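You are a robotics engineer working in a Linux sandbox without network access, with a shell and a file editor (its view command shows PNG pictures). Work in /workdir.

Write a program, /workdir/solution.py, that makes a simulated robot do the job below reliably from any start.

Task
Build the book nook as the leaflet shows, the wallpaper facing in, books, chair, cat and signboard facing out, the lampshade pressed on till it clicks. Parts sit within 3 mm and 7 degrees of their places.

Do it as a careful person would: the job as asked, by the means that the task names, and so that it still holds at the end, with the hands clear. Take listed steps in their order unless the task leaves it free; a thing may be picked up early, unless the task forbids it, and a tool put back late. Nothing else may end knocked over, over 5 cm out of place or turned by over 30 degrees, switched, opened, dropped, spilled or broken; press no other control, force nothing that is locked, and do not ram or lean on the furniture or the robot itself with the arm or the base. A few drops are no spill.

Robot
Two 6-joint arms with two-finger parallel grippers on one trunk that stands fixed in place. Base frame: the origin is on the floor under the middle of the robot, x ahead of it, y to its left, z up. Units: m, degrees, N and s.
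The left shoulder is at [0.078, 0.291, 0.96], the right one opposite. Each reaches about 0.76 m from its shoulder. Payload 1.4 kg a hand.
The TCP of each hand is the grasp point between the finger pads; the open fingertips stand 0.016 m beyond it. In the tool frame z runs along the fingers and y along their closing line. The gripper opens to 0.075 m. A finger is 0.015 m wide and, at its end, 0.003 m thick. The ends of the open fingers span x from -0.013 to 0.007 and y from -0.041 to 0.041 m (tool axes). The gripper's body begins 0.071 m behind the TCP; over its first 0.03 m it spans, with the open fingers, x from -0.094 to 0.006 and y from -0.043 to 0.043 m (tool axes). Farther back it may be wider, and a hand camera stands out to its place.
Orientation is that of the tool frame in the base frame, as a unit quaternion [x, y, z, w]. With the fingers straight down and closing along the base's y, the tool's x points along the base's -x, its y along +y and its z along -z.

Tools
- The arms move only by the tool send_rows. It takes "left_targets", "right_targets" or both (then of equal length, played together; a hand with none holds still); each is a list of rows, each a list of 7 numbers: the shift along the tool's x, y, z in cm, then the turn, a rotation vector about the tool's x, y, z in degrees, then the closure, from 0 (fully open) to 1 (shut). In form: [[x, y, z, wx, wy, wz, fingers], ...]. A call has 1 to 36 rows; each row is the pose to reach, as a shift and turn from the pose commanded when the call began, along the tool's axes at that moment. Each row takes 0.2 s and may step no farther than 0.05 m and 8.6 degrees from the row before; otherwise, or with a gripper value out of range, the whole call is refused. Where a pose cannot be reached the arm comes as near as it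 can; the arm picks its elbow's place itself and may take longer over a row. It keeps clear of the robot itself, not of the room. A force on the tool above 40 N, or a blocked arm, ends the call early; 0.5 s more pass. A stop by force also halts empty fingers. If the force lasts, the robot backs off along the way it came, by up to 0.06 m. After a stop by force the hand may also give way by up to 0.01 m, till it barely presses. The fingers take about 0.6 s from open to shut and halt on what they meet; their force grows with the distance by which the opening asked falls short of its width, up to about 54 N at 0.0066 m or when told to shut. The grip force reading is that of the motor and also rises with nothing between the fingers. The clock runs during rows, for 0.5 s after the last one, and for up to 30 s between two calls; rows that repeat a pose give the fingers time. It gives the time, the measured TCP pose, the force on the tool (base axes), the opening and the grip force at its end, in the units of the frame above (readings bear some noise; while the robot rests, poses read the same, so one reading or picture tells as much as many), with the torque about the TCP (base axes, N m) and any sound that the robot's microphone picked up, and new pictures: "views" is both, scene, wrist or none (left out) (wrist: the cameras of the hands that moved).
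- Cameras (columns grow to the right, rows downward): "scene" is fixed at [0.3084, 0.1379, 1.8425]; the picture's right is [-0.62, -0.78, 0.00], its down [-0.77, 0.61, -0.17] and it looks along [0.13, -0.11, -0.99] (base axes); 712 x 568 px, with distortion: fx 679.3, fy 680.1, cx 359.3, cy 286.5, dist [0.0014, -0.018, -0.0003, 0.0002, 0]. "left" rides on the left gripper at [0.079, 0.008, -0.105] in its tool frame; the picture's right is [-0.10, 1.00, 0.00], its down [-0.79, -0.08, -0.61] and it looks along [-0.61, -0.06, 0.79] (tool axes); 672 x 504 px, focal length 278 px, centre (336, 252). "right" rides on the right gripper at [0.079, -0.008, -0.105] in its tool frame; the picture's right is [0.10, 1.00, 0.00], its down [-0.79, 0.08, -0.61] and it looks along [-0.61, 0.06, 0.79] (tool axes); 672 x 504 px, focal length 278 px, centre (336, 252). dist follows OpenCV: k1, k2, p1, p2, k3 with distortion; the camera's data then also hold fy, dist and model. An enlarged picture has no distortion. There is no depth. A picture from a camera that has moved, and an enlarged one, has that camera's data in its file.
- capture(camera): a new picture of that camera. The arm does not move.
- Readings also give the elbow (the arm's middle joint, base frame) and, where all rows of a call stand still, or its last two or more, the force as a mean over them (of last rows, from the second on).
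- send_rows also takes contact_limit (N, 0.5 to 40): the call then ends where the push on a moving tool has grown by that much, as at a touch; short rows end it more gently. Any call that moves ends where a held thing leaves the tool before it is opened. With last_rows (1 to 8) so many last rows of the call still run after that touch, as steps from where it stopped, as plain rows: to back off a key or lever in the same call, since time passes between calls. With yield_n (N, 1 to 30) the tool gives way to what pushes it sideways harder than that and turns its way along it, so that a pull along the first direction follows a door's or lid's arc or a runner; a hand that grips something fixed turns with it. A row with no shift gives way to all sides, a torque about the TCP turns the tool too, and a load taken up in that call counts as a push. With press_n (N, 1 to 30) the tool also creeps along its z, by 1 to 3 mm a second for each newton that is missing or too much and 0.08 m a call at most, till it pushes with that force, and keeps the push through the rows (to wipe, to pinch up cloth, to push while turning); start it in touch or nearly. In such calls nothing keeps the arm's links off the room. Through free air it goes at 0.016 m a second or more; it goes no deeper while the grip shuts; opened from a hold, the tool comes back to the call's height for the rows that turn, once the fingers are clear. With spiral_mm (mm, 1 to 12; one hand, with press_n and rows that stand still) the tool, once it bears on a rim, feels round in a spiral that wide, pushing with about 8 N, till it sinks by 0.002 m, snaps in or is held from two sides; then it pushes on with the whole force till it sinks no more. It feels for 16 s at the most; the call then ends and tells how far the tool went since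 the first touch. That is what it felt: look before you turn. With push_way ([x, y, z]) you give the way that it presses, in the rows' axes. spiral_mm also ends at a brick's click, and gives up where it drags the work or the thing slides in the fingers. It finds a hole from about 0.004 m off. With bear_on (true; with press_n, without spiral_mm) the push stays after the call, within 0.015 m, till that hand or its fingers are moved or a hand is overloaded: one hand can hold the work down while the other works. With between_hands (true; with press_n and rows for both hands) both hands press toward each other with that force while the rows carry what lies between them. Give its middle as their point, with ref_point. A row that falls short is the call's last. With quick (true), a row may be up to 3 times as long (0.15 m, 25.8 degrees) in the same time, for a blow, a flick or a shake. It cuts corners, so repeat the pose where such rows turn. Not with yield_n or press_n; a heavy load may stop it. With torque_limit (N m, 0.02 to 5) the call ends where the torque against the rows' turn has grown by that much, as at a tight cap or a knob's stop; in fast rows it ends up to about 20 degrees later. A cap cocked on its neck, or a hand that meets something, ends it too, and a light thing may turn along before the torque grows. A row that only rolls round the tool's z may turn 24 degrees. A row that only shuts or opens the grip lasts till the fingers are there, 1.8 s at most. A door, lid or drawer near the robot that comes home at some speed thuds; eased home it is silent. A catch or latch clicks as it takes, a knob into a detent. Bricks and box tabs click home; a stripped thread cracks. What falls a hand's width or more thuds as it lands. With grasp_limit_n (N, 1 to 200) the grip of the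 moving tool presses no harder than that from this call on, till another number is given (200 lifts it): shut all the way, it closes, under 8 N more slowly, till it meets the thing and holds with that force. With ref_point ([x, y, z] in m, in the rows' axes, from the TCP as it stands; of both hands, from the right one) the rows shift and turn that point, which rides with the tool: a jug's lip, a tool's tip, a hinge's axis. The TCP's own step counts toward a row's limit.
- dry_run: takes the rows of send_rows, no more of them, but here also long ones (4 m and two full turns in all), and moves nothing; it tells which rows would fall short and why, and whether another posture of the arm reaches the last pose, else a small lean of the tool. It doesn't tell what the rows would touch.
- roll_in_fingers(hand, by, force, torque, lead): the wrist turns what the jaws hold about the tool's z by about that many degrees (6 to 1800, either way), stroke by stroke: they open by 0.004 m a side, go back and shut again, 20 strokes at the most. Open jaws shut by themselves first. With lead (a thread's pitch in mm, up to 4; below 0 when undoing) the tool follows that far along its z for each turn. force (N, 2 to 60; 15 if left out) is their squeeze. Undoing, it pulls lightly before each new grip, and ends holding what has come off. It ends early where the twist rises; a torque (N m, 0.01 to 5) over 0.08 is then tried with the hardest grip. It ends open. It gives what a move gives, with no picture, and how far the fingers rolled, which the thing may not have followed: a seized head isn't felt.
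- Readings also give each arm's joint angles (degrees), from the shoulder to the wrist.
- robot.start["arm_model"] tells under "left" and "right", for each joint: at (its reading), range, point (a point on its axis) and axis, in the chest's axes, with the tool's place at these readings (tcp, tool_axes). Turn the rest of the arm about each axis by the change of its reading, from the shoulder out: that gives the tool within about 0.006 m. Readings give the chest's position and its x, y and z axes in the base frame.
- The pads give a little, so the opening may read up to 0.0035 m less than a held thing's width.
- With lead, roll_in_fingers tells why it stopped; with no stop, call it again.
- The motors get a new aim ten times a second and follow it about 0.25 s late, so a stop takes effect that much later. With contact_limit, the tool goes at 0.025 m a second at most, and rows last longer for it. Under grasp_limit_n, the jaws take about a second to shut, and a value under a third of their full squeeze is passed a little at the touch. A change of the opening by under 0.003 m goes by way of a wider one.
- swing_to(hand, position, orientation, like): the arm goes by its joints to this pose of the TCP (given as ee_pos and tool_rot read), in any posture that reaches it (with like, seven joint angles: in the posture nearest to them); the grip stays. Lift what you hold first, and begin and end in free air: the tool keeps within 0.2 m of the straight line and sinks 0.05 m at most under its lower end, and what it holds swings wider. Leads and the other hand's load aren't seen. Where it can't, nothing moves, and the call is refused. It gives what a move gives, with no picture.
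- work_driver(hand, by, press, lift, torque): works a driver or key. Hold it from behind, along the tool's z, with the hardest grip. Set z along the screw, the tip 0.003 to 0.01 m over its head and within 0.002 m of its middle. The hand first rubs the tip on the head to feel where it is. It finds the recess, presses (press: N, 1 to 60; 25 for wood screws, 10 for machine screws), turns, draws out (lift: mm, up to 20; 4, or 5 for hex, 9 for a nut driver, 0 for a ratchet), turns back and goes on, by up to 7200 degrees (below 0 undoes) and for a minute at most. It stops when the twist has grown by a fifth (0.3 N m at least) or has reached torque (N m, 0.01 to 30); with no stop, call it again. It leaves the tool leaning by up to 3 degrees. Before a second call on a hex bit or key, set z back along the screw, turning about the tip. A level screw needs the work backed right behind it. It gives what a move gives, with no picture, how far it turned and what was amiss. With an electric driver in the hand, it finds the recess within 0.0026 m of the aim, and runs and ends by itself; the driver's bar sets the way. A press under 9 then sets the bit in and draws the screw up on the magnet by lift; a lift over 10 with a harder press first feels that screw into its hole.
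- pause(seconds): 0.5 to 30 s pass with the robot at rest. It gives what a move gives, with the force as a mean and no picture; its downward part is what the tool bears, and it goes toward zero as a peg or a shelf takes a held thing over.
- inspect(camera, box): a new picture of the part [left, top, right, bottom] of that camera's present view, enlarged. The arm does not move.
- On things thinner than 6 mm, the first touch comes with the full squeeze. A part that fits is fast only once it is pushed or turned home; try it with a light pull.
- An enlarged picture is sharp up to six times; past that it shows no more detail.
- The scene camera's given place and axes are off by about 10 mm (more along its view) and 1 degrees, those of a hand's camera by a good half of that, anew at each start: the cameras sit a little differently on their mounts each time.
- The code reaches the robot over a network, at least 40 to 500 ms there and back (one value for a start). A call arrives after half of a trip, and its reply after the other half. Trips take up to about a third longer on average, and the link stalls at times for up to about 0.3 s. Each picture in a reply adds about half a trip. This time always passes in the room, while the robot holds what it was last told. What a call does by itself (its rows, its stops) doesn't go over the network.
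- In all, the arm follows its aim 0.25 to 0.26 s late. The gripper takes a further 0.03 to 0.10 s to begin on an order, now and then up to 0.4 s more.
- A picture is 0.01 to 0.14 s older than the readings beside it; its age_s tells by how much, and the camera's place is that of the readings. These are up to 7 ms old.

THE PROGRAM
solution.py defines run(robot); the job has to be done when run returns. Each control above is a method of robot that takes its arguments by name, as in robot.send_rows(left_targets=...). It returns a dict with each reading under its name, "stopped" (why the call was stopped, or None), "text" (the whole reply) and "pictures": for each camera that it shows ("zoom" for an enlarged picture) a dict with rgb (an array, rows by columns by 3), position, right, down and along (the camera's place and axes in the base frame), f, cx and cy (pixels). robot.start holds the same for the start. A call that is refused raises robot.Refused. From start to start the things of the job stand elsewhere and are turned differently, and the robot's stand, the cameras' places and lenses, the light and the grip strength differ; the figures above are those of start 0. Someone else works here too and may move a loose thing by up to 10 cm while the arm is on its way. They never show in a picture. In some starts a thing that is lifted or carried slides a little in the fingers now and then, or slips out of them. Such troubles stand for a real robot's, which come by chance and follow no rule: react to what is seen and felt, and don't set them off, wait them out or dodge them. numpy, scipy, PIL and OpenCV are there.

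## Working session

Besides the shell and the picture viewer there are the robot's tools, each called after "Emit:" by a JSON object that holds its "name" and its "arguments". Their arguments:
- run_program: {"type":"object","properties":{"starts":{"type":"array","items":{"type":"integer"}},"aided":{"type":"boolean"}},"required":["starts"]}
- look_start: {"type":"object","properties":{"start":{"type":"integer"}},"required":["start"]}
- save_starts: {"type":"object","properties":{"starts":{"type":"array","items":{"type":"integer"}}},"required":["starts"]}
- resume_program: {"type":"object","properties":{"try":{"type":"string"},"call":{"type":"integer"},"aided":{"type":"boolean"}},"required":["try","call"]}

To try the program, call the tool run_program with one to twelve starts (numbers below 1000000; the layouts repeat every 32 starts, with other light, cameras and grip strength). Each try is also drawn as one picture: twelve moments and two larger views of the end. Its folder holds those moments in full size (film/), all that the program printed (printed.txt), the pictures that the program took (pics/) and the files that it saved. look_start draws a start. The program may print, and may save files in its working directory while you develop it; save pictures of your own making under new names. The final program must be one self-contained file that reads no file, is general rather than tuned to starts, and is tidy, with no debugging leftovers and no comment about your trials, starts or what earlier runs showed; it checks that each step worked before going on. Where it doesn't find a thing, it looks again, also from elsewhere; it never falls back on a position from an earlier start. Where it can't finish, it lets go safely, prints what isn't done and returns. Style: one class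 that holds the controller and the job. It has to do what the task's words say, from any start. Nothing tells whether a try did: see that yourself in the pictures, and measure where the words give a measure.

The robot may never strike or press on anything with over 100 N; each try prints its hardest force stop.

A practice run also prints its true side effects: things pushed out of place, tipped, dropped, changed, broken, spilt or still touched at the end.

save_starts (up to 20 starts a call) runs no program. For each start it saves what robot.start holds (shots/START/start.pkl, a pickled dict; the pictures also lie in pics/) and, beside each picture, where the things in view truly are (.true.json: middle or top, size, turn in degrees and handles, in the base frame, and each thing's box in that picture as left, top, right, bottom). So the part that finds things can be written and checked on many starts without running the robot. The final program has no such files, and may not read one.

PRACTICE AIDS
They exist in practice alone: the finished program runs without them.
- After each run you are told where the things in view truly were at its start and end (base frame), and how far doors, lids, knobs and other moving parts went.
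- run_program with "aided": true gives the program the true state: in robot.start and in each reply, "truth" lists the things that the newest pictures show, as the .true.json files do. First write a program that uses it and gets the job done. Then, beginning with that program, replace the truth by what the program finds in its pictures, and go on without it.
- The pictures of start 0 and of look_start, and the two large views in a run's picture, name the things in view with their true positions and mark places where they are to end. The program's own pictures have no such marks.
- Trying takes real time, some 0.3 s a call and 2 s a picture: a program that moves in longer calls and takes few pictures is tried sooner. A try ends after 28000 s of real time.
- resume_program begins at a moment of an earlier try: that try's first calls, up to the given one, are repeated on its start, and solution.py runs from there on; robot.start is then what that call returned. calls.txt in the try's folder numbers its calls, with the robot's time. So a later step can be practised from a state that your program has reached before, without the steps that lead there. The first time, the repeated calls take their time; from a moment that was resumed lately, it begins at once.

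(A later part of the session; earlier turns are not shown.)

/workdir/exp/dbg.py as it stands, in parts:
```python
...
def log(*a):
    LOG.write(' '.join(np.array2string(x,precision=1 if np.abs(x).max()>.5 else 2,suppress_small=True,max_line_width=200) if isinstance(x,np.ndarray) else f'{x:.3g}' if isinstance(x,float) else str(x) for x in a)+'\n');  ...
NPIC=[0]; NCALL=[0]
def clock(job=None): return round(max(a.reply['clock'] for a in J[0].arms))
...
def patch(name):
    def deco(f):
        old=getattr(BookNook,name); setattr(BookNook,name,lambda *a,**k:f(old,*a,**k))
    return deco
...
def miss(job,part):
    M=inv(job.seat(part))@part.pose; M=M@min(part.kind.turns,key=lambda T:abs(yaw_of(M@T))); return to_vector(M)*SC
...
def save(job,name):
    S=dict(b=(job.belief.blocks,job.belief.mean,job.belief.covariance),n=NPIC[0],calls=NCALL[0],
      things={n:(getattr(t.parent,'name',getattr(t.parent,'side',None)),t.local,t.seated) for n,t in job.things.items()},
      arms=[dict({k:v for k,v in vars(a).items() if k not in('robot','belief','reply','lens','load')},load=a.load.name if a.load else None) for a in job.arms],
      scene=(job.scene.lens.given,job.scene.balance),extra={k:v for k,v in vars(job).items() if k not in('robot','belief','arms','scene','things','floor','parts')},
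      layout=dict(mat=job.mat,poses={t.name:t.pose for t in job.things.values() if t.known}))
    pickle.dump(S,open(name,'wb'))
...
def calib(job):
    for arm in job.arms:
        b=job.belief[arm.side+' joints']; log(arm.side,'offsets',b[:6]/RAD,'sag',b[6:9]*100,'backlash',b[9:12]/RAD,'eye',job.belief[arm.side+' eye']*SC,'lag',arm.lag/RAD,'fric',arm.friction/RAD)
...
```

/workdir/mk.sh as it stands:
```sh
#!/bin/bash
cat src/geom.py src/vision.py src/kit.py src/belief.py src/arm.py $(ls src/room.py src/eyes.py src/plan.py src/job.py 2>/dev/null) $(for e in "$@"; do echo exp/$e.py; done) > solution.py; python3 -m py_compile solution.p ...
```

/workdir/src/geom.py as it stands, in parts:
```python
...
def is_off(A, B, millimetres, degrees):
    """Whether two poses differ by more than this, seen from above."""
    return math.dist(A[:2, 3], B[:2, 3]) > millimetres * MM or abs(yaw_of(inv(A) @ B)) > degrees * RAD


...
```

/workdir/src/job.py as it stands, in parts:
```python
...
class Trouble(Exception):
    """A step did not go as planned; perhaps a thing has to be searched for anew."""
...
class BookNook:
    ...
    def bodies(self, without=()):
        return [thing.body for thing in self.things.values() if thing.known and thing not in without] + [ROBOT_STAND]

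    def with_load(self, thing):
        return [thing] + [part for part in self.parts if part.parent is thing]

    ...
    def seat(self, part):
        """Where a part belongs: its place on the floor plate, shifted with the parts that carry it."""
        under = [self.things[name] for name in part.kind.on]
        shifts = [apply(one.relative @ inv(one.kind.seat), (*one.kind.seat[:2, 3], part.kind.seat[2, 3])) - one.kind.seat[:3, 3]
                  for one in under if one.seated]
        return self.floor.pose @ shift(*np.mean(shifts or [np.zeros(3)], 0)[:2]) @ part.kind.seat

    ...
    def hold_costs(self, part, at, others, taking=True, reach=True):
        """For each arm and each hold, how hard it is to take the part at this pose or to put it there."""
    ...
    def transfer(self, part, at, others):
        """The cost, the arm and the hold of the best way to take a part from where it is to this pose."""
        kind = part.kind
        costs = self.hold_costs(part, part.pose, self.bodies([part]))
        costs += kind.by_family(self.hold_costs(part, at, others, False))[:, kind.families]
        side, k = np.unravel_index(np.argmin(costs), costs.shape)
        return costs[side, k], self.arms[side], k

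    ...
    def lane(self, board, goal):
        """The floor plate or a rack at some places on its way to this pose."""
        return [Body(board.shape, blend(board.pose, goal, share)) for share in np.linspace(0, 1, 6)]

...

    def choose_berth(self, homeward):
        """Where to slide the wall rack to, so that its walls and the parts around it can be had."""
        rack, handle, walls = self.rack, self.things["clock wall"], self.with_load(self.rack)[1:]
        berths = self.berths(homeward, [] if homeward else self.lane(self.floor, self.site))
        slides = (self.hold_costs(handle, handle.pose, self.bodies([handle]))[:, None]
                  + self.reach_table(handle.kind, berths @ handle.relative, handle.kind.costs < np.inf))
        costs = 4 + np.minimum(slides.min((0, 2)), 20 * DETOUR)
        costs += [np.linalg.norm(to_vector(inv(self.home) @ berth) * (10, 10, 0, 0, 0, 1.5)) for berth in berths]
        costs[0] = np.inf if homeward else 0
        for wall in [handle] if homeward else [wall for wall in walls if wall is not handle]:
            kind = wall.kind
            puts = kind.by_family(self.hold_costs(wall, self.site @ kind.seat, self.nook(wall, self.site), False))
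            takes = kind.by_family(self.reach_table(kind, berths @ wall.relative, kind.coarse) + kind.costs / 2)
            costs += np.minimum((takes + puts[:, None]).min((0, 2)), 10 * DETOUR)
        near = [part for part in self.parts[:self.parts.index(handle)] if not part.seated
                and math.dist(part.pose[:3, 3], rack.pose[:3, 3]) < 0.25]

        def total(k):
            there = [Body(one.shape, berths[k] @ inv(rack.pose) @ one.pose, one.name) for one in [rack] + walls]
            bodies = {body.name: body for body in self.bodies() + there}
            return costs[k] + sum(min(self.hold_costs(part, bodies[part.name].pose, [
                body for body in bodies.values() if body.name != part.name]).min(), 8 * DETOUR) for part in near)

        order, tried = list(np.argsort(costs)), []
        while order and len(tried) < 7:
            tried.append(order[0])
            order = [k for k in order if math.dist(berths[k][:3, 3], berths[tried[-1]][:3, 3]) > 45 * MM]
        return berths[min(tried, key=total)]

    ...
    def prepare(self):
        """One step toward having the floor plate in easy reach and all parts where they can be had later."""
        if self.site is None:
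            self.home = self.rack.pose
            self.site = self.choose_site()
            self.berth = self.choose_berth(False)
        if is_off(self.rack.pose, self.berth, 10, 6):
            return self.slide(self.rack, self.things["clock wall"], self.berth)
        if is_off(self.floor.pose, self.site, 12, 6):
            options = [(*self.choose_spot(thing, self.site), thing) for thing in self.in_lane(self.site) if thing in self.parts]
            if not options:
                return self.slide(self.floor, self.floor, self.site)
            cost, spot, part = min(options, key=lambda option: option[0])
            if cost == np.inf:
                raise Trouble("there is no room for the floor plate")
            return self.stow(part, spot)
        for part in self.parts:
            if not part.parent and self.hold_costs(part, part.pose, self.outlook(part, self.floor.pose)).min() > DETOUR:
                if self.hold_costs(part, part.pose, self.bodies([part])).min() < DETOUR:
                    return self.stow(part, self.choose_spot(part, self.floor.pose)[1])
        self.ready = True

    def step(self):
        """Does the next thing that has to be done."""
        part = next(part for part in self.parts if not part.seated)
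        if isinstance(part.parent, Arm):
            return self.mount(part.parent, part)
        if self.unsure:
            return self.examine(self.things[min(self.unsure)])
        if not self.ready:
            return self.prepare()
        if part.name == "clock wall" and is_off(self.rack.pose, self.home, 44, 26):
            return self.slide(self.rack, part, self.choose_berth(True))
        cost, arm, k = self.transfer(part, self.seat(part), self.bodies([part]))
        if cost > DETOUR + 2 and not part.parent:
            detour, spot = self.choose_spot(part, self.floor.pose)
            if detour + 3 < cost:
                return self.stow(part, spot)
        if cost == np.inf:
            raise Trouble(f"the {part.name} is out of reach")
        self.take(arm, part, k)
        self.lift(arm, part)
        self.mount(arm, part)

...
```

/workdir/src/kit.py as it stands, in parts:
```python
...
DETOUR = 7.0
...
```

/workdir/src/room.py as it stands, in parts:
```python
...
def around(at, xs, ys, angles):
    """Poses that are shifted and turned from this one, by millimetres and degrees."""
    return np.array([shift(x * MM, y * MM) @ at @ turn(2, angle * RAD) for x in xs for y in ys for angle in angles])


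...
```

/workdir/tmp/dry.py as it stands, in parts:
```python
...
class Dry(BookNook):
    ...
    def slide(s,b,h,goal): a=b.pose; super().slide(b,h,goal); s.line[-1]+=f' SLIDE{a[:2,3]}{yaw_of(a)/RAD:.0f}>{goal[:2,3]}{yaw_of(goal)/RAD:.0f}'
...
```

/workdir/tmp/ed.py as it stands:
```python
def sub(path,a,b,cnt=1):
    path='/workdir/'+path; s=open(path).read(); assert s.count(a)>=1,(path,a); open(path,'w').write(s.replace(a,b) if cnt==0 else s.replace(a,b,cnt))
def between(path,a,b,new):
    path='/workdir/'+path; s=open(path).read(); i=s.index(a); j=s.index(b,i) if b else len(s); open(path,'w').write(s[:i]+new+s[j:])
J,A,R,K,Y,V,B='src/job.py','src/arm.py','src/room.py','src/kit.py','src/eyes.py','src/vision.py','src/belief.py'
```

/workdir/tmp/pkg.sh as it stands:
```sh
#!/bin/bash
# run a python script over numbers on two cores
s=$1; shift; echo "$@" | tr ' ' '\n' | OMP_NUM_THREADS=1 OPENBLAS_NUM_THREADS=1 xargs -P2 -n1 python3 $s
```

```bash
cd /workdir && cat > tmp/x.py <<'EOF'
exec(open('/workdir/tmp/ed.py').read())
between(J,'    def choose_berth(self, homeward):','        slides = (self.hold_costs(handle','''    def choose_berth(self, first):
        """Where to slide the wall rack to, so that this wall can be had, and perhaps the next and the parts around."""
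        rack, handle, walls = self.rack, self.things["clock wall"], self.with_load(self.rack)[1:]
        homeward = first is handle
        berths = self.berths(homeward, [] if self.ready else self.lane(self.floor, self.site))
''')
sub(J,'''            costs += np.minimum((takes + puts[:, None]).min((0, 2)), 10 * DETOUR)
        near''','''            costs += np.minimum((takes + puts[:, None]).min((0, 2)), 10 * DETOUR if wall is first else 2 * DETOUR)
        near''')
sub(J,'self.berth = self.choose_berth(False)','self.berth = self.choose_berth(self.things["window wall"])')
sub(J,'''        if part.name == "clock wall" and is_off(self.rack.pose, self.home, 44, 26):
            return self.slide(self.rack, part, self.choose_berth(True))
        cost, arm, k = self.transfer(part, self.seat(part), self.bodies([part]))
''','''        cost, arm, k = self.transfer(part, self.seat(part), self.bodies([part]))
        astray = part.name == "clock wall" and is_off(self.rack.pose, self.home, 44, 26)
        if part.parent is self.rack and (astray or cost > 2 * DETOUR):
            berth = self.choose_berth(part)
            if astray or is_off(self.rack.pose, berth, 10, 6):
                return self.slide(self.rack, self.things["clock wall"], berth)
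''')
sub(J,'costs[0] = np.inf if homeward else 0','costs[0] = np.inf if homeward and is_off(rack.pose, self.home, 44, 26) else 0')
EOF
python3 tmp/x.py && time tmp/pkg.sh tmp/dry.py 34 41 32 33 38 43 | cut -c1-1200
```

```text
34 FAIL the window wall is out of reach sim 433s pics 115 cpu 37s 
    clock wa l l38 c1.4 SLIDE[0.62 0.31]-71>[0.62 0.34]-11 | front be l l8 c0.2 STOW[0.43 0.55] | back bea r l15 c0.2 STOW[ 0.58 -0.26] | floor l l15 c0.2 SLIDE[0.55 0.09]-90>[0.44 0.02]-155 | red shel r l15 c0.3+0.1+0.0 | green sh r l43 c1.0 STOW[ 0.55 -0.2 ] | green sh r l22 c0.3+0.0+0.0 | blue she r l22 c0.1+0.0+0.0 | pot plan r l22 c0.4+0.0+1.1 | lamp sta r l15 c0.0+0.2+0.0 | lampshad r l15 c0.0+0.0+0.1 | armchair r l-8 c0.5+0.2+1.2 | footstoo r l8 c0.0+0.2+0.1 | table le r l43 c0.8+0.5+0.2 | table di r l50 c3.2+0.3+0.1 | teapot r l22 c0.3 STOW[ 0.46 -0.14] | teapot l l38 c0.7+0.2+1.2 | railing l l8 c0.3+0.2+0.1 | cat l l8 c0.4+0.2+0.1
41 ok sim 696s pics 163 cpu 55s 
    clock wa l l8 c0.3 SLIDE[0.49 0.25]-89>[0.51 0.37]-104 | floor l l22 c0.5 SLIDE[0.51 0.04]-87>[ 0.5  -0.01]-177 | pot plan r l38 c3.2 STOW[ 0.58 -0.26] | red shel r l22 c0.3+0.1+0.0 | green sh l l38 c1.8+0.3+0.0 | blue she r l22 c0.4+0.4+0.0 | pot plan r l30 c0.3+0.0+0.1 | lamp sta r l15 c0.0+0.1+0.0 | lampshad r l15 c0.0+0.0+0.0 | armchair r l22 c3.2 STOW[ 0.49 -0.2 ] | armchair l l50 c1.4+0.3+0.2 | footstoo r l22 c0.1+0.2+1.2 | table le l l43 c0.8+0.2+0.2 | table di l l38 c0.8+0.3+0.2 | teapot l l43 c1.1+0.2+2.0 | railing l l15 c0.4+0.1+0.0 | cat r l38 c0.7+0.2+1.2 | window w l l38 c0.9+0.4+0.0 | clock wa l l8 c0.2 SLIDE[0.51 0.37]-104>[0.51 0.34]-74 | picture  l l53 c2.3+1.1+0.1 | clock wa l l8 c0.2 SLIDE[0.51 0.34]-74>[0.49 0.25]-89 | clock wa l l15 c0.3+0.2+0.0 | back bea r l22 c0.3+0.1+1.1 | front be l l-8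 c1.3 STOW[0.31 0.04] | front be l l22 c0.3+0.2+0.0 | signboar l l22 c0.4+0.3+0.0
32 ok sim 660s pics 159 cpu 34s 
    clock wa l l0 c0.9 SLIDE[0.57 0.31]-102>[0.55 0.34]-57 | front be l l8 c0.2 STOW[0.46 0.58] | floor l l15 c0.2 SLIDE[0.56 0.11]-87>[0.5  0.12]-87 | red shel r l53 c6.3 STOW[ 0.4  -0.14] | red shel l l22 c0.4+0.1+0.0 | green sh l l8 c0.3+0.7+0.1 | blue she l l43 c1.3+0.1+0.1 | pot plan l l15 c0.0+0.1+0.1 | lamp sta r l38 c0.5+0.0+0.0 | lampshad r l38 c0.6+0.0+0.0 | armchair l l50 c1.4+0.2+1.2 | footstoo r l30 c0.6+0.0+1.2 | table le r l43 c0.8+0.1+0.2 | table di l l38 c0.6+0.0+0.2 | teapot l l43 c5.1+0.4+1.1 | railing l l0 c0.4+0.1+0.0 | cat l l8 c0.3+0.2+0.1 | window w l l43 c1.6+0.8+0.1 | picture  l l22 c0.4+0.1+0.0 | clock wa l l8 c0.2 SLIDE[0.55 0.34]-57>[0.55 0.31]-102 | clock wa l l22 c0.4+0.2+0.0 | back bea r l8 c3.1 STOW[ 0.46 -0.05] | back bea l l38 c0.7+0.7+1.1 | front be l l8 c0.1+0.2+0.0 | signboar l l8 c0.3+0.4+0.0
33 ok sim 589s pics 159 cpu 34s 
    clock wa l l38 c9.5 SLIDE[0.62 0.22]-92>[0.6  0.25]-17 | front be l l8 c0.2 STOW[0.37 0.16] | back bea l l22 c0.4 STOW[0.52 0.4 ] | floor r l30 c0.5 SLIDE[ 0.59 -0.02]-175>[ 0.42 -0.06]-85 | red shel r l15 c0.2+0.1+0.0 | green sh r l50 c6.5+0.2+0.1 | blue she r l15 c0.2+0.1+0.0 | pot plan r l22 c0.2+0.0+0.1 | lamp sta r l15 c0.0+0.0+0.0 | lampshad r l30 c0.3+0.0+0.1 | armchair r l15 c0.0 STOW[ 0.55 -0.23] | armchair r l50 c1.8+0.2+1.2 | footstoo r l22 c0.1+0.3+1.2 | table le r l43 c1.3+0.0+0.2 | table di r l38 c0.6+0.3+0.2 | teapot r l0 c0.4+0.3+0.9 | railing l l22 c0.5+0.1+0.1 | cat l l15 c0.3+0.2+0.1 | window w l l30 c0.3+0.5+0.0 | picture  l l22 c0.5+0.2+0.0 | clock wa l l30 c9.5 SLIDE[0.6  0.25]-17>[0.59 0.24]-106 | clock wa l l43 c1.5+0.6+0.1 | back bea l l30 c0.3+0.4+1.1 | front be l l15 c0.3+0.1+0.0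 | signboar l l15 c0.3+0.2+0.0
38 ok sim 689s pics 163 cpu 36s 
    clock wa l l22 c0.5 SLIDE[0.57 0.42]-65>[0.57 0.39]-20 | front be l l0 c0.3 STOW[0.46 0.28] | floor l l15 c0.3 SLIDE[0.57 0.15]-101>[0.5  0.12]-89 | red shel r l38 c1.0 STOW[ 0.4  -0.05] | red shel l l15 c0.1+0.3+0.0 | green sh r l50 c4.3 STOW[ 0.4  -0.05] | green sh l l15 c0.4+0.1+0.0 | blue she l l38 c0.8+0.4+0.0 | pot plan l l50 c4.2+0.0+1.1 | lamp sta l l22 c0.1+0.0+0.1 | lampshad r l38 c0.6+0.0+0.0 | armchair l l50 c1.4+0.2+0.2 | footstoo l l22 c0.1+0.0+1.2 | table le r l43 c0.8+0.1+0.2 | table di l l38 c0.8+0.1+0.1 | teapot r l38 c0.8+0.1+1.1 | railing l l8 c0.4+0.2+0.1 | cat l l8 c0.4+0.2+0.1 | window w l l38 c0.7+1.5+0.1 | picture  l l22 c0.2+0.1+0.0 | clock wa l l15 c0.4 SLIDE[0.57 0.39]-20>[0.56 0.4 ]-79 | clock wa l l22 c1.3+0.1+0.0 | back bea l l8 c2.2 STOW[0.37 0.07] | back bea l l38 c0.8+1.0+1.1 | front be l l8 c0.1+0.2+0.0 | signboar l l-8 c0.5+0.5+0.0
43 ok sim 657s pics 157 cpu 42s 
    clock wa l l15 c0.3 SLIDE[0.54 0.31]-95>[0.54 0.46]-20 | front be l l8 c1.3 STOW[ 0.34 -0.08] | back bea l l8 c0.2 STOW[0.43 0.61] | floor l l15 c0.2 SLIDE[0.55 0.11]-91>[0.4  0.12]-91 | red shel l l38 c0.7+0.1+0.1 | green sh l l43 c1.0+0.1+0.1 | blue she r l43 c1.4+0.2+0.0 | pot plan l l15 c0.2+0.0+0.1 | lamp sta r l22 c0.1+0.1+0.0 | lampshad r l30 c0.3+0.0+0.0 | armchair l l47 c1.9 STOW[0.61 0.04] | armchair r l50 c1.3+0.3+0.2 | footstoo r l0 c0.1+0.4+0.1 | table le r l43 c0.8+0.2+0.2 | table di l l38 c0.6+0.0+0.2 | teapot r l38 c0.9+0.1+1.1 | railing l l8 c0.3+0.2+0.0 | cat l l15 c0.4+0.3+0.1 | window w l l30 c0.5+0.3+0.1 | picture  l l22 c0.3+0.1+0.0 | clock wa l l15 c0.1 SLIDE[0.54 0.46]-20>[0.54 0.31]-95 | clock wa l l8 c0.3+0.1+0.0 | back bea l l8 c0.0+0.2+1.1 | front be l l0 c0.3+0.1+0.0 | signboar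 l l0 c0.5+0.1+0.0
real	2m17.852s
user	3m58.210s
sys	0m11.135s
```

View /workdir/start0/pics/000_scene.png

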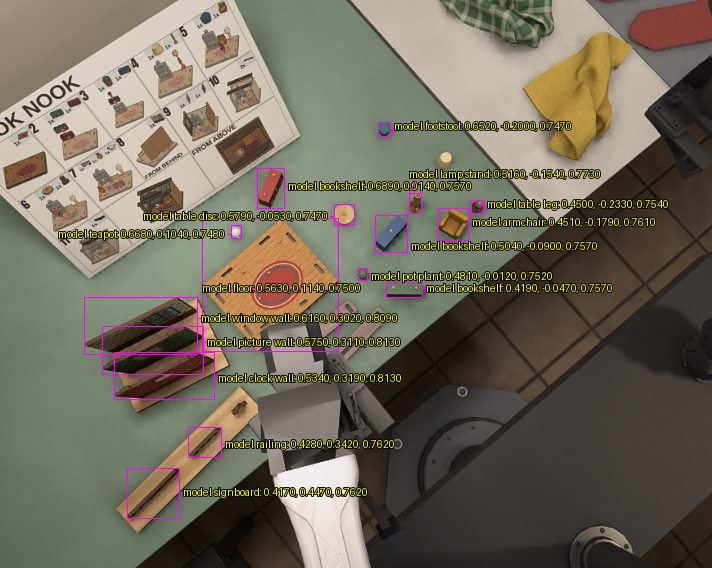

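```bash
cd /workdir && cat >> exp/dbg.py <<'EOF'
_tr=Trouble.__init__
def _t(self,text,lost=None): log('!! TROUBLE',text,f't{clock()} c{NCALL[0]} p{NPIC[0]}'); _tr(self,text,lost)
Trouble.__init__=_t
@patch('get_to_know')
def _(old,self):
    old(self); log('get_to_know ok'); calib(self); save(self,'end.pkl')
@patch('approve')
def _(old,self,arm,part):
    try: old(self,arm,part)
    finally:
        if part.known: log('    APPROVE',f'p{NPIC[0]}',part.name,part.seated,miss(self,part))
_run=run
def run(robot):
    import traceback
    try: _run(robot)
    except Exception: log(traceback.format_exc()); print(traceback.format_exc()[-300:])
    job=J[0]; save(job,'last.pkl'); log('END',f't{clock()} c{NCALL[0]} p{NPIC[0]} cpu{time.process_time():.0f}',[p.name for p in job.parts if not p.seated]); print('seated',sum(p.seated for p in job.parts))
EOF
./mk.sh dbg
```

```text
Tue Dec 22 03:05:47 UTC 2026
```

Emit:
{"name": "run_program", "arguments": {"starts": [32,33,38,43]}}

```text
start 32: the program crashed; ended at 144 s after 50 calls; force stops 0; side effects: none; picture: runs/016_start32/film.png
truly, at the start (base frame, m): model floor middle [0.563, 0.114, 0.75], turned -87.0 degrees; model bookshelf middle [0.689, 0.014, 0.757], turned -61.0 degrees; model bookshelf middle [0.419, -0.047, 0.757], turned 50.0 degrees; model bookshelf middle [0.504, -0.09, 0.757], turned -81.0 degrees; model armchair middle [0.451, -0.179, 0.761], turned -162.0 degrees; model pot plant middle [0.481, -0.012, 0.752], turned -46.0 degrees; model lamp stand middle [0.516, -0.154, 0.773], turned 97.0 degrees; model footstool middle [0.652, -0.2, 0.747], turned 1.0 degrees; model table leg middle [0.45, -0.233, 0.754], turned 36.0 degrees; model table disc middle [0.579,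 -0.053, 0.747], turned -41.0 degrees; model teapot middle [0.668, 0.104, 0.748], turned 168.0 degrees; model window wall middle [0.616, 0.302, 0.809], turned -102.0 degrees; model picture wall middle [0.575, 0.311, 0.813], turned -102.0 degrees; model clock wall middle [0.534, 0.319, 0.813], turned -102.0 degrees; model signboard middle [0.417, 0.447, 0.762], turned -84.0 degrees; model railing middle [0.428, 0.342, 0.762], turned -84.0 degrees
truly, at the end (base frame, m): model floor middle [0.563, 0.114, 0.75], turned -87.0 degrees; model bookshelf middle [0.689, 0.014, 0.757], turned -61.0 degrees; model bookshelf middle [0.419, -0.047, 0.757], turned 50.0 degrees; model bookshelf middle [0.504, -0.09, 0.757], turned -81.0 degrees; model armchair middle [0.451, -0.179, 0.761], turned -162.0 degrees; model pot plant middle [0.481, -0.012, 0.752], turned -46.0 degrees; model lamp stand middle [0.516, -0.154, 0.773], turned 97.0 degrees; model footstool middle [0.652, -0.2, 0.747], turned 1.0 degrees; model table leg middle [0.45, -0.233, 0.754], turned 36.0 degrees; model table disc middle [0.579, -0.053, 0.747], turned -41.0 degrees; model teapot middle [0.668, 0.104, 0.748], turned 168.0 degrees; model window wall middle [0.616, 0.302, 0.809], turned -102.0 degrees; model picture wall middle [0.575, 0.311, 0.813], turned -102.0 degrees; model clock wall middle [0.534, 0.319, 0.813], turned -102.0 degrees; model signboard middle [0.417, 0.447, 0.762], turned -84.0 degrees; model railing middle [0.428, 0.342, 0.762], turned -84.0 degrees
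self,'end.pkl')
                                                   ~~~~^^^^^^^^^^^^^^^^
  File "solution.py", line 2255, in save
    pickle.dump(S,open(name,'wb'))
    ~~~~~~~~~~~^^^^^^^^^^^^^^^^^^^
_pickle.PicklingError: Can't pickle <class '<run_path>.Thing'>: import of module '<run_path>' failed

Traceback (most recent call last):
  File "solution.py", line 2291, in run
    job=J[0]; save(job,'last.pkl'); log('END',f't{clock()} c{NCALL[0]} p{NPIC[0]} cpu{time.process_time():.0f}',[p.name for p in job.parts if not p.seated]); print('seated',sum(p.seated for p in job.parts))
              ~~~~^^^^^^^^^^^^^^^^
  File "solution.py", line 2255, in save
    pickle.dump(S,open(name,'wb'))
    ~~~~~~~~~~~^^^^^^^^^^^^^^^^^^^
_pickle.PicklingError: Can't pickle <class '<run_path>.Thing'>: import of module '<run_path>' failed

start 33: the program crashed; ended at 127 s after 52 calls; force stops 0; side effects: none; picture: runs/016_start33/film.png
truly, at the start (base frame, m): model floor middle [0.587, -0.024, 0.75], turned -175.0 degrees; model bookshelf middle [0.547, -0.266, 0.757], turned 98.0 degrees; model bookshelf middle [0.644, -0.391, 0.757], turned -79.0 degrees; model bookshelf middle [0.425, -0.265, 0.757], turned 107.0 degrees; model armchair middle [0.542, -0.163, 0.761], turned 114.0 degrees; model pot plant middle [0.559, -0.369, 0.752], turned 11.0 degrees; model lamp stand middle [0.443, -0.183, 0.773], turned -131.0 degrees; model footstool middle [0.391, -0.207, 0.747], turned -74.0 degrees; model table leg middle [0.427, -0.412, 0.754], turned -176.0 degrees; model table disc middle [0.42, -0.359, 0.747], turned -32.0 degrees; model teapot middle [0.49, -0.347, 0.748], turned -160.0 degrees; model window wall middle [0.659, 0.217, 0.809], turned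 -92.0 degrees; model picture wall middle [0.617, 0.218, 0.813], turned -92.0 degrees; model clock wall middle [0.575, 0.22, 0.813], turned -92.0 degrees; model signboard middle [0.452, 0.286, 0.762], turned -80.0 degrees; model railing middle [0.471, 0.182, 0.762], turned -80.0 degrees
truly, at the end (base frame, m): model floor middle [0.587, -0.024, 0.75], turned -175.0 degrees; model bookshelf middle [0.547, -0.266, 0.757], turned 98.0 degrees; model bookshelf middle [0.644, -0.391, 0.757], turned -79.0 degrees; model bookshelf middle [0.425, -0.265, 0.757], turned 107.0 degrees; model armchair middle [0.542, -0.163, 0.761], turned 114.0 degrees; model pot plant middle [0.559, -0.369, 0.752], turned 11.0 degrees; model lamp stand middle [0.443, -0.183, 0.773], turned -131.0 degrees; model footstool middle [0.391, -0.207, 0.747], turned -74.0 degrees; model table leg middle [0.427, -0.412, 0.754], turned -176.0 degrees; model table disc middle [0.42, -0.359, 0.747], turned -32.0 degrees; model teapot middle [0.49, -0.347, 0.748], turned -160.0 degrees; model window wall middle [0.659, 0.217, 0.809], turned -92.0 degrees; model picture wall middle [0.617, 0.218, 0.813], turned -92.0 degrees; model clock wall middle [0.575, 0.22, 0.813], turned -92.0 degrees; model signboard middle [0.452, 0.286, 0.762], turned -80.0 degrees; model railing middle [0.471, 0.182, 0.762], turned -80.0 degrees
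self,'end.pkl')
                                                   ~~~~^^^^^^^^^^^^^^^^
  File "solution.py", line 2255, in save
    pickle.dump(S,open(name,'wb'))
    ~~~~~~~~~~~^^^^^^^^^^^^^^^^^^^
_pickle.PicklingError: Can't pickle <class '<run_path>.Thing'>: import of module '<run_path>' failed

Traceback (most recent call last):
  File "solution.py", line 2291, in run
    job=J[0]; save(job,'last.pkl'); log('END',f't{clock()} c{NCALL[0]} p{NPIC[0]} cpu{time.process_time():.0f}',[p.name for p in job.parts if not p.seated]); print('seated',sum(p.seated for p in job.parts))
              ~~~~^^^^^^^^^^^^^^^^
  File "solution.py", line 2255, in save
    pickle.dump(S,open(name,'wb'))
    ~~~~~~~~~~~^^^^^^^^^^^^^^^^^^^
_pickle.PicklingError: Can't pickle <class '<run_path>.Thing'>: import of module '<run_path>' failed

start 38: the program crashed; ended at 130 s after 50 calls; force stops 0; side effects: none; picture: runs/016_start38/film.png
truly, at the start (base frame, m): model floor middle [0.569, 0.15, 0.75], turned -101.0 degrees; model bookshelf middle [0.657, -0.154, 0.757], turned -16.0 degrees; model bookshelf middle [0.676, 0.003, 0.757], turned 145.0 degrees; model bookshelf middle [0.571, -0.003, 0.757], turned 8.0 degrees; model armchair middle [0.527, -0.144, 0.761], turned -106.0 degrees; model pot plant middle [0.693, 0.159, 0.752], turned 43.0 degrees; model lamp stand middle [0.49, 0.005, 0.773], turned -150.0 degrees; model footstool middle [0.384, -0.152, 0.747], turned 35.0 degrees; model table leg middle [0.445, -0.223, 0.754], turned -63.0 degrees; model table disc middle [0.435, 0.002, 0.747], turned 84.0 degrees; model teapot middle [0.469, -0.084, 0.748], turned -158.0 degrees; model window wall middle [0.612, 0.435, 0.809], turned -65.0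 degrees; model picture wall middle [0.574, 0.417, 0.813], turned -65.0 degrees; model clock wall middle [0.536, 0.399, 0.813], turned -65.0 degrees; model signboard middle [0.432, 0.516, 0.762], turned -88.0 degrees; model railing middle [0.435, 0.41, 0.762], turned -88.0 degrees
truly, at the end (base frame, m): model floor middle [0.569, 0.15, 0.75], turned -101.0 degrees; model bookshelf middle [0.657, -0.154, 0.757], turned -16.0 degrees; model bookshelf middle [0.676, 0.003, 0.757], turned 145.0 degrees; model bookshelf middle [0.571, -0.003, 0.757], turned 8.0 degrees; model armchair middle [0.527, -0.144, 0.761], turned -106.0 degrees; model pot plant middle [0.693, 0.159, 0.752], turned 43.0 degrees; model lamp stand middle [0.49, 0.005, 0.773], turned -150.0 degrees; model footstool middle [0.384, -0.152, 0.747], turned 35.0 degrees; model table leg middle [0.445, -0.223, 0.754], turned -63.0 degrees; model table disc middle [0.435, 0.002, 0.747], turned 84.0 degrees; model teapot middle [0.469, -0.084, 0.748], turned -158.0 degrees; model window wall middle [0.612, 0.435, 0.809], turned -65.0 degrees; model picture wall middle [0.574, 0.417, 0.813], turned -65.0 degrees; model clock wall middle [0.536, 0.399, 0.813], turned -65.0 degrees; model signboard middle [0.432, 0.516, 0.762], turned -88.0 degrees; model railing middle [0.435, 0.41, 0.762], turned -88.0 degrees
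self,'end.pkl')
                                                   ~~~~^^^^^^^^^^^^^^^^
  File "solution.py", line 2255, in save
    pickle.dump(S,open(name,'wb'))
    ~~~~~~~~~~~^^^^^^^^^^^^^^^^^^^
_pickle.PicklingError: Can't pickle <class '<run_path>.Thing'>: import of module '<run_path>' failed

Traceback (most recent call last):
  File "solution.py", line 2291, in run
    job=J[0]; save(job,'last.pkl'); log('END',f't{clock()} c{NCALL[0]} p{NPIC[0]} cpu{time.process_time():.0f}',[p.name for p in job.parts if not p.seated]); print('seated',sum(p.seated for p in job.parts))
              ~~~~^^^^^^^^^^^^^^^^
  File "solution.py", line 2255, in save
    pickle.dump(S,open(name,'wb'))
    ~~~~~~~~~~~^^^^^^^^^^^^^^^^^^^
_pickle.PicklingError: Can't pickle <class '<run_path>.Thing'>: import of module '<run_path>' failed

start 43: the program crashed; ended at 123 s after 50 calls; force stops 0; side effects: none; picture: runs/016_start43/film.png
truly, at the start (base frame, m): model floor middle [0.553, 0.11, 0.75], turned -91.0 degrees; model bookshelf middle [0.672, 0.285, 0.757], turned 95.0 degrees; model bookshelf middle [0.683, 0.176, 0.757], turned -116.0 degrees; model bookshelf middle [0.519, -0.17, 0.757], turned 102.0 degrees; model armchair middle [0.682, 0.065, 0.761], turned -6.0 degrees; model pot plant middle [0.455, 0.004, 0.752], turned -7.0 degrees; model lamp stand middle [0.592, -0.198, 0.773], turned 28.0 degrees; model footstool middle [0.499, -0.256, 0.747], turned -55.0 degrees; model table leg middle [0.456, -0.096, 0.754], turned -116.0 degrees; model table disc middle [0.431, -0.044, 0.747], turned 89.0 degrees; model teapot middle [0.464, -0.192, 0.748], turned -57.0 degrees; model window wall middle [0.582, 0.301, 0.809], turned -95.0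 degrees; model picture wall middle [0.54, 0.305, 0.813], turned -95.0 degrees; model clock wall middle [0.498, 0.309, 0.813], turned -95.0 degrees; model signboard middle [0.393, 0.448, 0.762], turned -89.0 degrees; model railing middle [0.394, 0.342, 0.762], turned -89.0 degrees
truly, at the end (base frame, m): model floor middle [0.553, 0.11, 0.75], turned -91.0 degrees; model bookshelf middle [0.672, 0.285, 0.757], turned 95.0 degrees; model bookshelf middle [0.683, 0.176, 0.757], turned -116.0 degrees; model bookshelf middle [0.519, -0.17, 0.757], turned 102.0 degrees; model armchair middle [0.682, 0.065, 0.761], turned -6.0 degrees; model pot plant middle [0.455, 0.004, 0.752], turned -7.0 degrees; model lamp stand middle [0.592, -0.198, 0.773], turned 28.0 degrees; model footstool middle [0.499, -0.256, 0.747], turned -55.0 degrees; model table leg middle [0.456, -0.096, 0.754], turned -116.0 degrees; model table disc middle [0.431, -0.044, 0.747], turned 89.0 degrees; model teapot middle [0.464, -0.192, 0.748], turned -57.0 degrees; model window wall middle [0.582, 0.301, 0.809], turned -95.0 degrees; model picture wall middle [0.54, 0.305, 0.813], turned -95.0 degrees; model clock wall middle [0.498, 0.309, 0.813], turned -95.0 degrees; model signboard middle [0.393, 0.448, 0.762], turned -89.0 degrees; model railing middle [0.394, 0.342, 0.762], turned -89.0 degrees
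self,'end.pkl')
                                                   ~~~~^^^^^^^^^^^^^^^^
  File "solution.py", line 2255, in save
    pickle.dump(S,open(name,'wb'))
    ~~~~~~~~~~~^^^^^^^^^^^^^^^^^^^
_pickle.PicklingError: Can't pickle <class '<run_path>.Thing'>: import of module '<run_path>' failed

Traceback (most recent call last):
  File "solution.py", line 2291, in run
    job=J[0]; save(job,'last.pkl'); log('END',f't{clock()} c{NCALL[0]} p{NPIC[0]} cpu{time.process_time():.0f}',[p.name for p in job.parts if not p.seated]); print('seated',sum(p.seated for p in job.parts))
              ~~~~^^^^^^^^^^^^^^^^
  File "solution.py", line 2255, in save
    pickle.dump(S,open(name,'wb'))
    ~~~~~~~~~~~^^^^^^^^^^^^^^^^^^^
_pickle.PicklingError: Can't pickle <class '<run_path>.Thing'>: import of module '<run_path>' failed
```

```bash
cd /workdir && sed -i "s/'things','floor','parts')/'things','floor','parts','rack')/" exp/dbg.py && sed -i "s/print(traceback.format_exc()\[-300:\])/print(traceback.format_exc()[-80:])/" exp/dbg.py && grep -v "fit p" runs/016_start32/log.txt | cut -c1-170 | tail -32; ./mk.sh dbg
```

```text
    recognise footstool 1.6 [ 644.3 -219.2  740.     0. ]
    recognise pot plant 1.51 [474.6 -28.5 740.    0. ]
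    recognise lamp stand 1.28 [ 508.3 -171.4  740.    -0.1]
    recognise table leg 1.48 [ 441.  -250.3  740.    -0.1]
> calibrate left t15 c22 cpu34
> calibrate right t92 c33 cpu40
> review t141 c49 cpu46
  > explore [] t141 c50 cpu47
get_to_know ok
left offsets [ 0.9  0.1 -0.4  1.9  0.8  0.8] sag [0.1 0.5 1.4] backlash [-0.07  0.17  0.02] eye [ 0.6  1.7  7.6 -0.5 -0.7 -0. ] lag [ 0.04  0.11 -0.36 -0.02  0.1  -0.01] 
right offsets [ 0.4 -0.3  0.5 -0.2 -0.  -1.4] sag [0.1 0.3 3.7] backlash [-0.14 -0.1   0.08] eye [ 4.7 -5.3 -1.6  0.2  0.4  0.2] lag [-0.16  0.07 -0.1   0.12 -0.14 -0.05]
Traceback (most recent call last):
  File "solution.py", line 2289, in run
    try: _run(robot)
         ~~~~^^^^^^^
  File "solution.py", line 1955, in run
    BookNook(robot).build()
    ~~~~~~~~~~~~~~~~~~~~~^^
  File "solution.py", line 1940, in build
    self.get_to_know()
    ~~~~~~~~~~~~~~~~^^
  File "solution.py", line 2199, in <lambda>
    old=getattr(BookNook,name); setattr(BookNook,name,lambda *a,**k:f(old,*a,**k))
                                                                    ~^^^^^^^^^^^^
  File "solution.py", line 2280, in _
    old(self); log('get_to_know ok'); calib(self); save(self,'end.pkl')
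                                                   ~~~~^^^^^^^^^^^^^^^^
  File "solution.py", line 2255, in save
    pickle.dump(S,open(name,'wb'))
    ~~~~~~~~~~~^^^^^^^^^^^^^^^^^^^
_pickle.PicklingError: Can't pickle <class '<run_path>.Thing'>: import of module '<run_path>' failed

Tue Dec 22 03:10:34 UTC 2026
```

Emit:
{"name": "run_program", "arguments": {"starts": [32,33,38,43]}}

```text
start 32: the program ran to its end; ended at 412 s after 131 calls; force stops 0; side effects: none; picture: runs/017_start32/film.png
truly, at the start (base frame, m): model floor middle [0.563, 0.114, 0.75], turned -87.0 degrees; model bookshelf middle [0.689, 0.014, 0.757], turned -61.0 degrees; model bookshelf middle [0.419, -0.047, 0.757], turned 50.0 degrees; model bookshelf middle [0.504, -0.09, 0.757], turned -81.0 degrees; model armchair middle [0.451, -0.179, 0.761], turned -162.0 degrees; model pot plant middle [0.481, -0.012, 0.752], turned -46.0 degrees; model lamp stand middle [0.516, -0.154, 0.773], turned 97.0 degrees; model footstool middle [0.652, -0.2, 0.747], turned 1.0 degrees; model table leg middle [0.45, -0.233, 0.754], turned 36.0 degrees; model table disc middle [0.579, -0.053, 0.747], turned -41.0 degrees; model teapot middle [0.668, 0.104, 0.748], turned 168.0 degrees; model window wall middle [0.616, 0.302, 0.809], turned -102.0 degrees; model picture wall middle [0.575, 0.311, 0.813], turned -102.0 degrees; model clock wall middle [0.534, 0.319, 0.813], turned -102.0 degrees; model signboard middle [0.417, 0.447, 0.762], turned -84.0 degrees; model railing middle [0.428, 0.342, 0.762], turned -84.0 degrees
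truly, at the end (base frame, m): model floor middle [0.503, 0.117, 0.75], turned -87.0 degrees; model bookshelf middle [0.689, 0.014, 0.757], turned -61.0 degrees; model bookshelf middle [0.419, -0.047, 0.757], turned 50.0 degrees; model bookshelf middle [0.504, -0.09, 0.757], turned -81.0 degrees; model armchair middle [0.451, -0.179, 0.761], turned -162.0 degrees; model pot plant middle [0.481, -0.012, 0.752], turned -46.0 degrees; model lamp stand middle [0.516, -0.154, 0.773], turned 97.0 degrees; model footstool middle [0.652, -0.2, 0.747], turned 1.0 degrees; model table leg middle [0.45, -0.233, 0.754], turned 36.0 degrees; model table disc middle [0.579, -0.053, 0.747], turned -41.0 degrees; model teapot middle [0.668, 0.104, 0.748], turned 168.0 degrees; model window wall middle [0.595, 0.359, 0.809], turned -55.0 degrees; model picture wall middle [0.561, 0.335, 0.813], turned -55.0 degrees; model clock wall middle [0.526, 0.311, 0.813], turned -55.0 degrees; model signboard middle [0.417, 0.447, 0.762], turned -84.0 degrees; model railing middle [0.428, 0.342, 0.762], turned -84.0 degrees
{part.name} is out of reach")
<run_path>.Trouble: the red shelf is out of reach

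seated 0

start 33: the program ran to its end; ended at 634 s after 324 calls; force stops 0; side effects: nook shade is still touched; picture: runs/017_start33/film.png
truly, at the start (base frame, m): model floor middle [0.587, -0.024, 0.75], turned -175.0 degrees; model bookshelf middle [0.547, -0.266, 0.757], turned 98.0 degrees; model bookshelf middle [0.644, -0.391, 0.757], turned -79.0 degrees; model bookshelf middle [0.425, -0.265, 0.757], turned 107.0 degrees; model armchair middle [0.542, -0.163, 0.761], turned 114.0 degrees; model pot plant middle [0.559, -0.369, 0.752], turned 11.0 degrees; model lamp stand middle [0.443, -0.183, 0.773], turned -131.0 degrees; model footstool middle [0.391, -0.207, 0.747], turned -74.0 degrees; model table leg middle [0.427, -0.412, 0.754], turned -176.0 degrees; model table disc middle [0.42, -0.359, 0.747], turned -32.0 degrees; model teapot middle [0.49, -0.347, 0.748], turned -160.0 degrees; model window wall middle [0.659, 0.217, 0.809], turned -92.0 degrees; model picture wall middle [0.617, 0.218, 0.813], turned -92.0 degrees; model clock wall middle [0.575, 0.22, 0.813], turned -92.0 degrees; model signboard middle [0.452, 0.286, 0.762], turned -80.0 degrees; model railing middle [0.471, 0.182, 0.762], turned -80.0 degrees
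truly, at the end (base frame, m): model floor middle [0.431, -0.036, 0.75], turned -86.0 degrees; model bookshelf middle [0.471, 0.005, 0.772], turned -85.0 degrees; model bookshelf middle [0.471, 0.004, 0.802], turned -85.0 degrees; model bookshelf middle [0.47, 0.004, 0.832], turned -86.0 degrees; model armchair middle [0.542, -0.163, 0.761], turned 114.0 degrees; model pot plant middle [0.47, 0.004, 0.857], turned 61.0 degrees; model lamp stand middle [0.477, -0.088, 0.788], turned -125.0 degrees; model footstool middle [0.391, -0.207, 0.747], turned -74.0 degrees; model table leg middle [0.427, -0.412, 0.754], turned -176.0 degrees; model table disc middle [0.42, -0.359, 0.747], turned -32.0 degrees; model teapot middle [0.49, -0.347, 0.748], turned -160.0 degrees; model window wall middle [0.626, 0.28, 0.81], turned -34.0 degrees; model picture wall middle [0.602, 0.246, 0.814], turned -34.0 degrees; model clock wall middle [0.576, 0.208, 0.813], turned -34.0 degrees; model signboard middle [0.452, 0.286, 0.762], turned -80.0 degrees; model railing middle [0.471, 0.182, 0.762], turned -80.0 degrees
re it was", self.floor)
<run_path>.Trouble: the floor plate is not where it was

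seated 5

start 38: the program ran to its end; ended at 613 s after 241 calls; force stops 0; side effects: nook plant is still touched; picture: runs/017_start38/film.png
truly, at the start (base frame, m): model floor middle [0.569, 0.15, 0.75], turned -101.0 degrees; model bookshelf middle [0.657, -0.154, 0.757], turned -16.0 degrees; model bookshelf middle [0.676, 0.003, 0.757], turned 145.0 degrees; model bookshelf middle [0.571, -0.003, 0.757], turned 8.0 degrees; model armchair middle [0.527, -0.144, 0.761], turned -106.0 degrees; model pot plant middle [0.693, 0.159, 0.752], turned 43.0 degrees; model lamp stand middle [0.49, 0.005, 0.773], turned -150.0 degrees; model footstool middle [0.384, -0.152, 0.747], turned 35.0 degrees; model table leg middle [0.445, -0.223, 0.754], turned -63.0 degrees; model table disc middle [0.435, 0.002, 0.747], turned 84.0 degrees; model teapot middle [0.469, -0.084, 0.748], turned -158.0 degrees; model window wall middle [0.612, 0.435, 0.809], turned -65.0 degrees; model picture wall middle [0.574, 0.417, 0.813], turned -65.0 degrees; model clock wall middle [0.536, 0.399, 0.813], turned -65.0 degrees; model signboard middle [0.432, 0.516, 0.762], turned -88.0 degrees; model railing middle [0.435, 0.41, 0.762], turned -88.0 degrees
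truly, at the end (base frame, m): model floor middle [0.5, 0.129, 0.75], turned -89.0 degrees; model bookshelf middle [0.542, 0.168, 0.772], turned -89.0 degrees; model bookshelf middle [0.541, 0.168, 0.802], turned -89.0 degrees; model bookshelf middle [0.541, 0.168, 0.832], turned -89.0 degrees; model armchair middle [0.527, -0.144, 0.761], turned -106.0 degrees; model pot plant middle [0.541, 0.167, 0.875], turned 88.0 degrees; model lamp stand middle [0.49, 0.005, 0.773], turned -150.0 degrees; model footstool middle [0.384, -0.152, 0.747], turned 35.0 degrees; model table leg middle [0.445, -0.223, 0.754], turned -63.0 degrees; model table disc middle [0.435, 0.002, 0.747], turned 84.0 degrees; model teapot middle [0.469, -0.084, 0.748], turned -158.0 degrees; model window wall middle [0.589, 0.424, 0.809], turned -22.0 degrees; model picture wall middle [0.573, 0.386, 0.813], turned -23.0 degrees; model clock wall middle [0.557, 0.347, 0.813], turned -22.0 degrees; model signboard middle [0.432, 0.516, 0.762], turned -88.0 degrees; model railing middle [0.435, 0.41, 0.762], turned -88.0 degrees
re it was", self.floor)
<run_path>.Trouble: the floor plate is not where it was

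seated 3

start 43: the program ran to its end; ended at 730 s after 334 calls; force stops 0; side effects: nook shade is still touched; picture: runs/017_start43/film.png
truly, at the start (base frame, m): model floor middle [0.553, 0.11, 0.75], turned -91.0 degrees; model bookshelf middle [0.672, 0.285, 0.757], turned 95.0 degrees; model bookshelf middle [0.683, 0.176, 0.757], turned -116.0 degrees; model bookshelf middle [0.519, -0.17, 0.757], turned 102.0 degrees; model armchair middle [0.682, 0.065, 0.761], turned -6.0 degrees; model pot plant middle [0.455, 0.004, 0.752], turned -7.0 degrees; model lamp stand middle [0.592, -0.198, 0.773], turned 28.0 degrees; model footstool middle [0.499, -0.256, 0.747], turned -55.0 degrees; model table leg middle [0.456, -0.096, 0.754], turned -116.0 degrees; model table disc middle [0.431, -0.044, 0.747], turned 89.0 degrees; model teapot middle [0.464, -0.192, 0.748], turned -57.0 degrees; model window wall middle [0.582, 0.301, 0.809], turned -95.0 degrees; model picture wall middle [0.54, 0.305, 0.813], turned -95.0 degrees; model clock wall middle [0.498, 0.309, 0.813], turned -95.0 degrees; model signboard middle [0.393, 0.448, 0.762], turned -89.0 degrees; model railing middle [0.394, 0.342, 0.762], turned -89.0 degrees
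truly, at the end (base frame, m): model floor middle [0.434, 0.124, 0.75], turned -104.0 degrees; model bookshelf middle [0.484, 0.15, 0.772], turned -104.0 degrees; model bookshelf middle [0.484, 0.15, 0.802], turned -104.0 degrees; model bookshelf middle [0.484, 0.15, 0.832], turned -104.0 degrees; model armchair middle [0.682, 0.065, 0.761], turned -6.0 degrees; model pot plant middle [0.484, 0.15, 0.857], turned 53.0 degrees; model lamp stand middle [0.461, 0.059, 0.788], turned 60.0 degrees; model footstool middle [0.499, -0.256, 0.747], turned -55.0 degrees; model table leg middle [0.456, -0.096, 0.754], turned -116.0 degrees; model table disc middle [0.431, -0.044, 0.747], turned 89.0 degrees; model teapot middle [0.464, -0.192, 0.748], turned -57.0 degrees; model window wall middle [0.561, 0.462, 0.809], turned -19.0 degrees; model picture wall middle [0.546, 0.418, 0.814], turned -19.0 degrees; model clock wall middle [0.533, 0.383, 0.813], turned -19.0 degrees; model signboard middle [0.393, 0.448, 0.762], turned -89.0 degrees; model railing middle [0.394, 0.342, 0.762], turned -89.0 degrees
2 (right hand): the arm was blocked; the commanded pose is now the measured one

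seated 5
```

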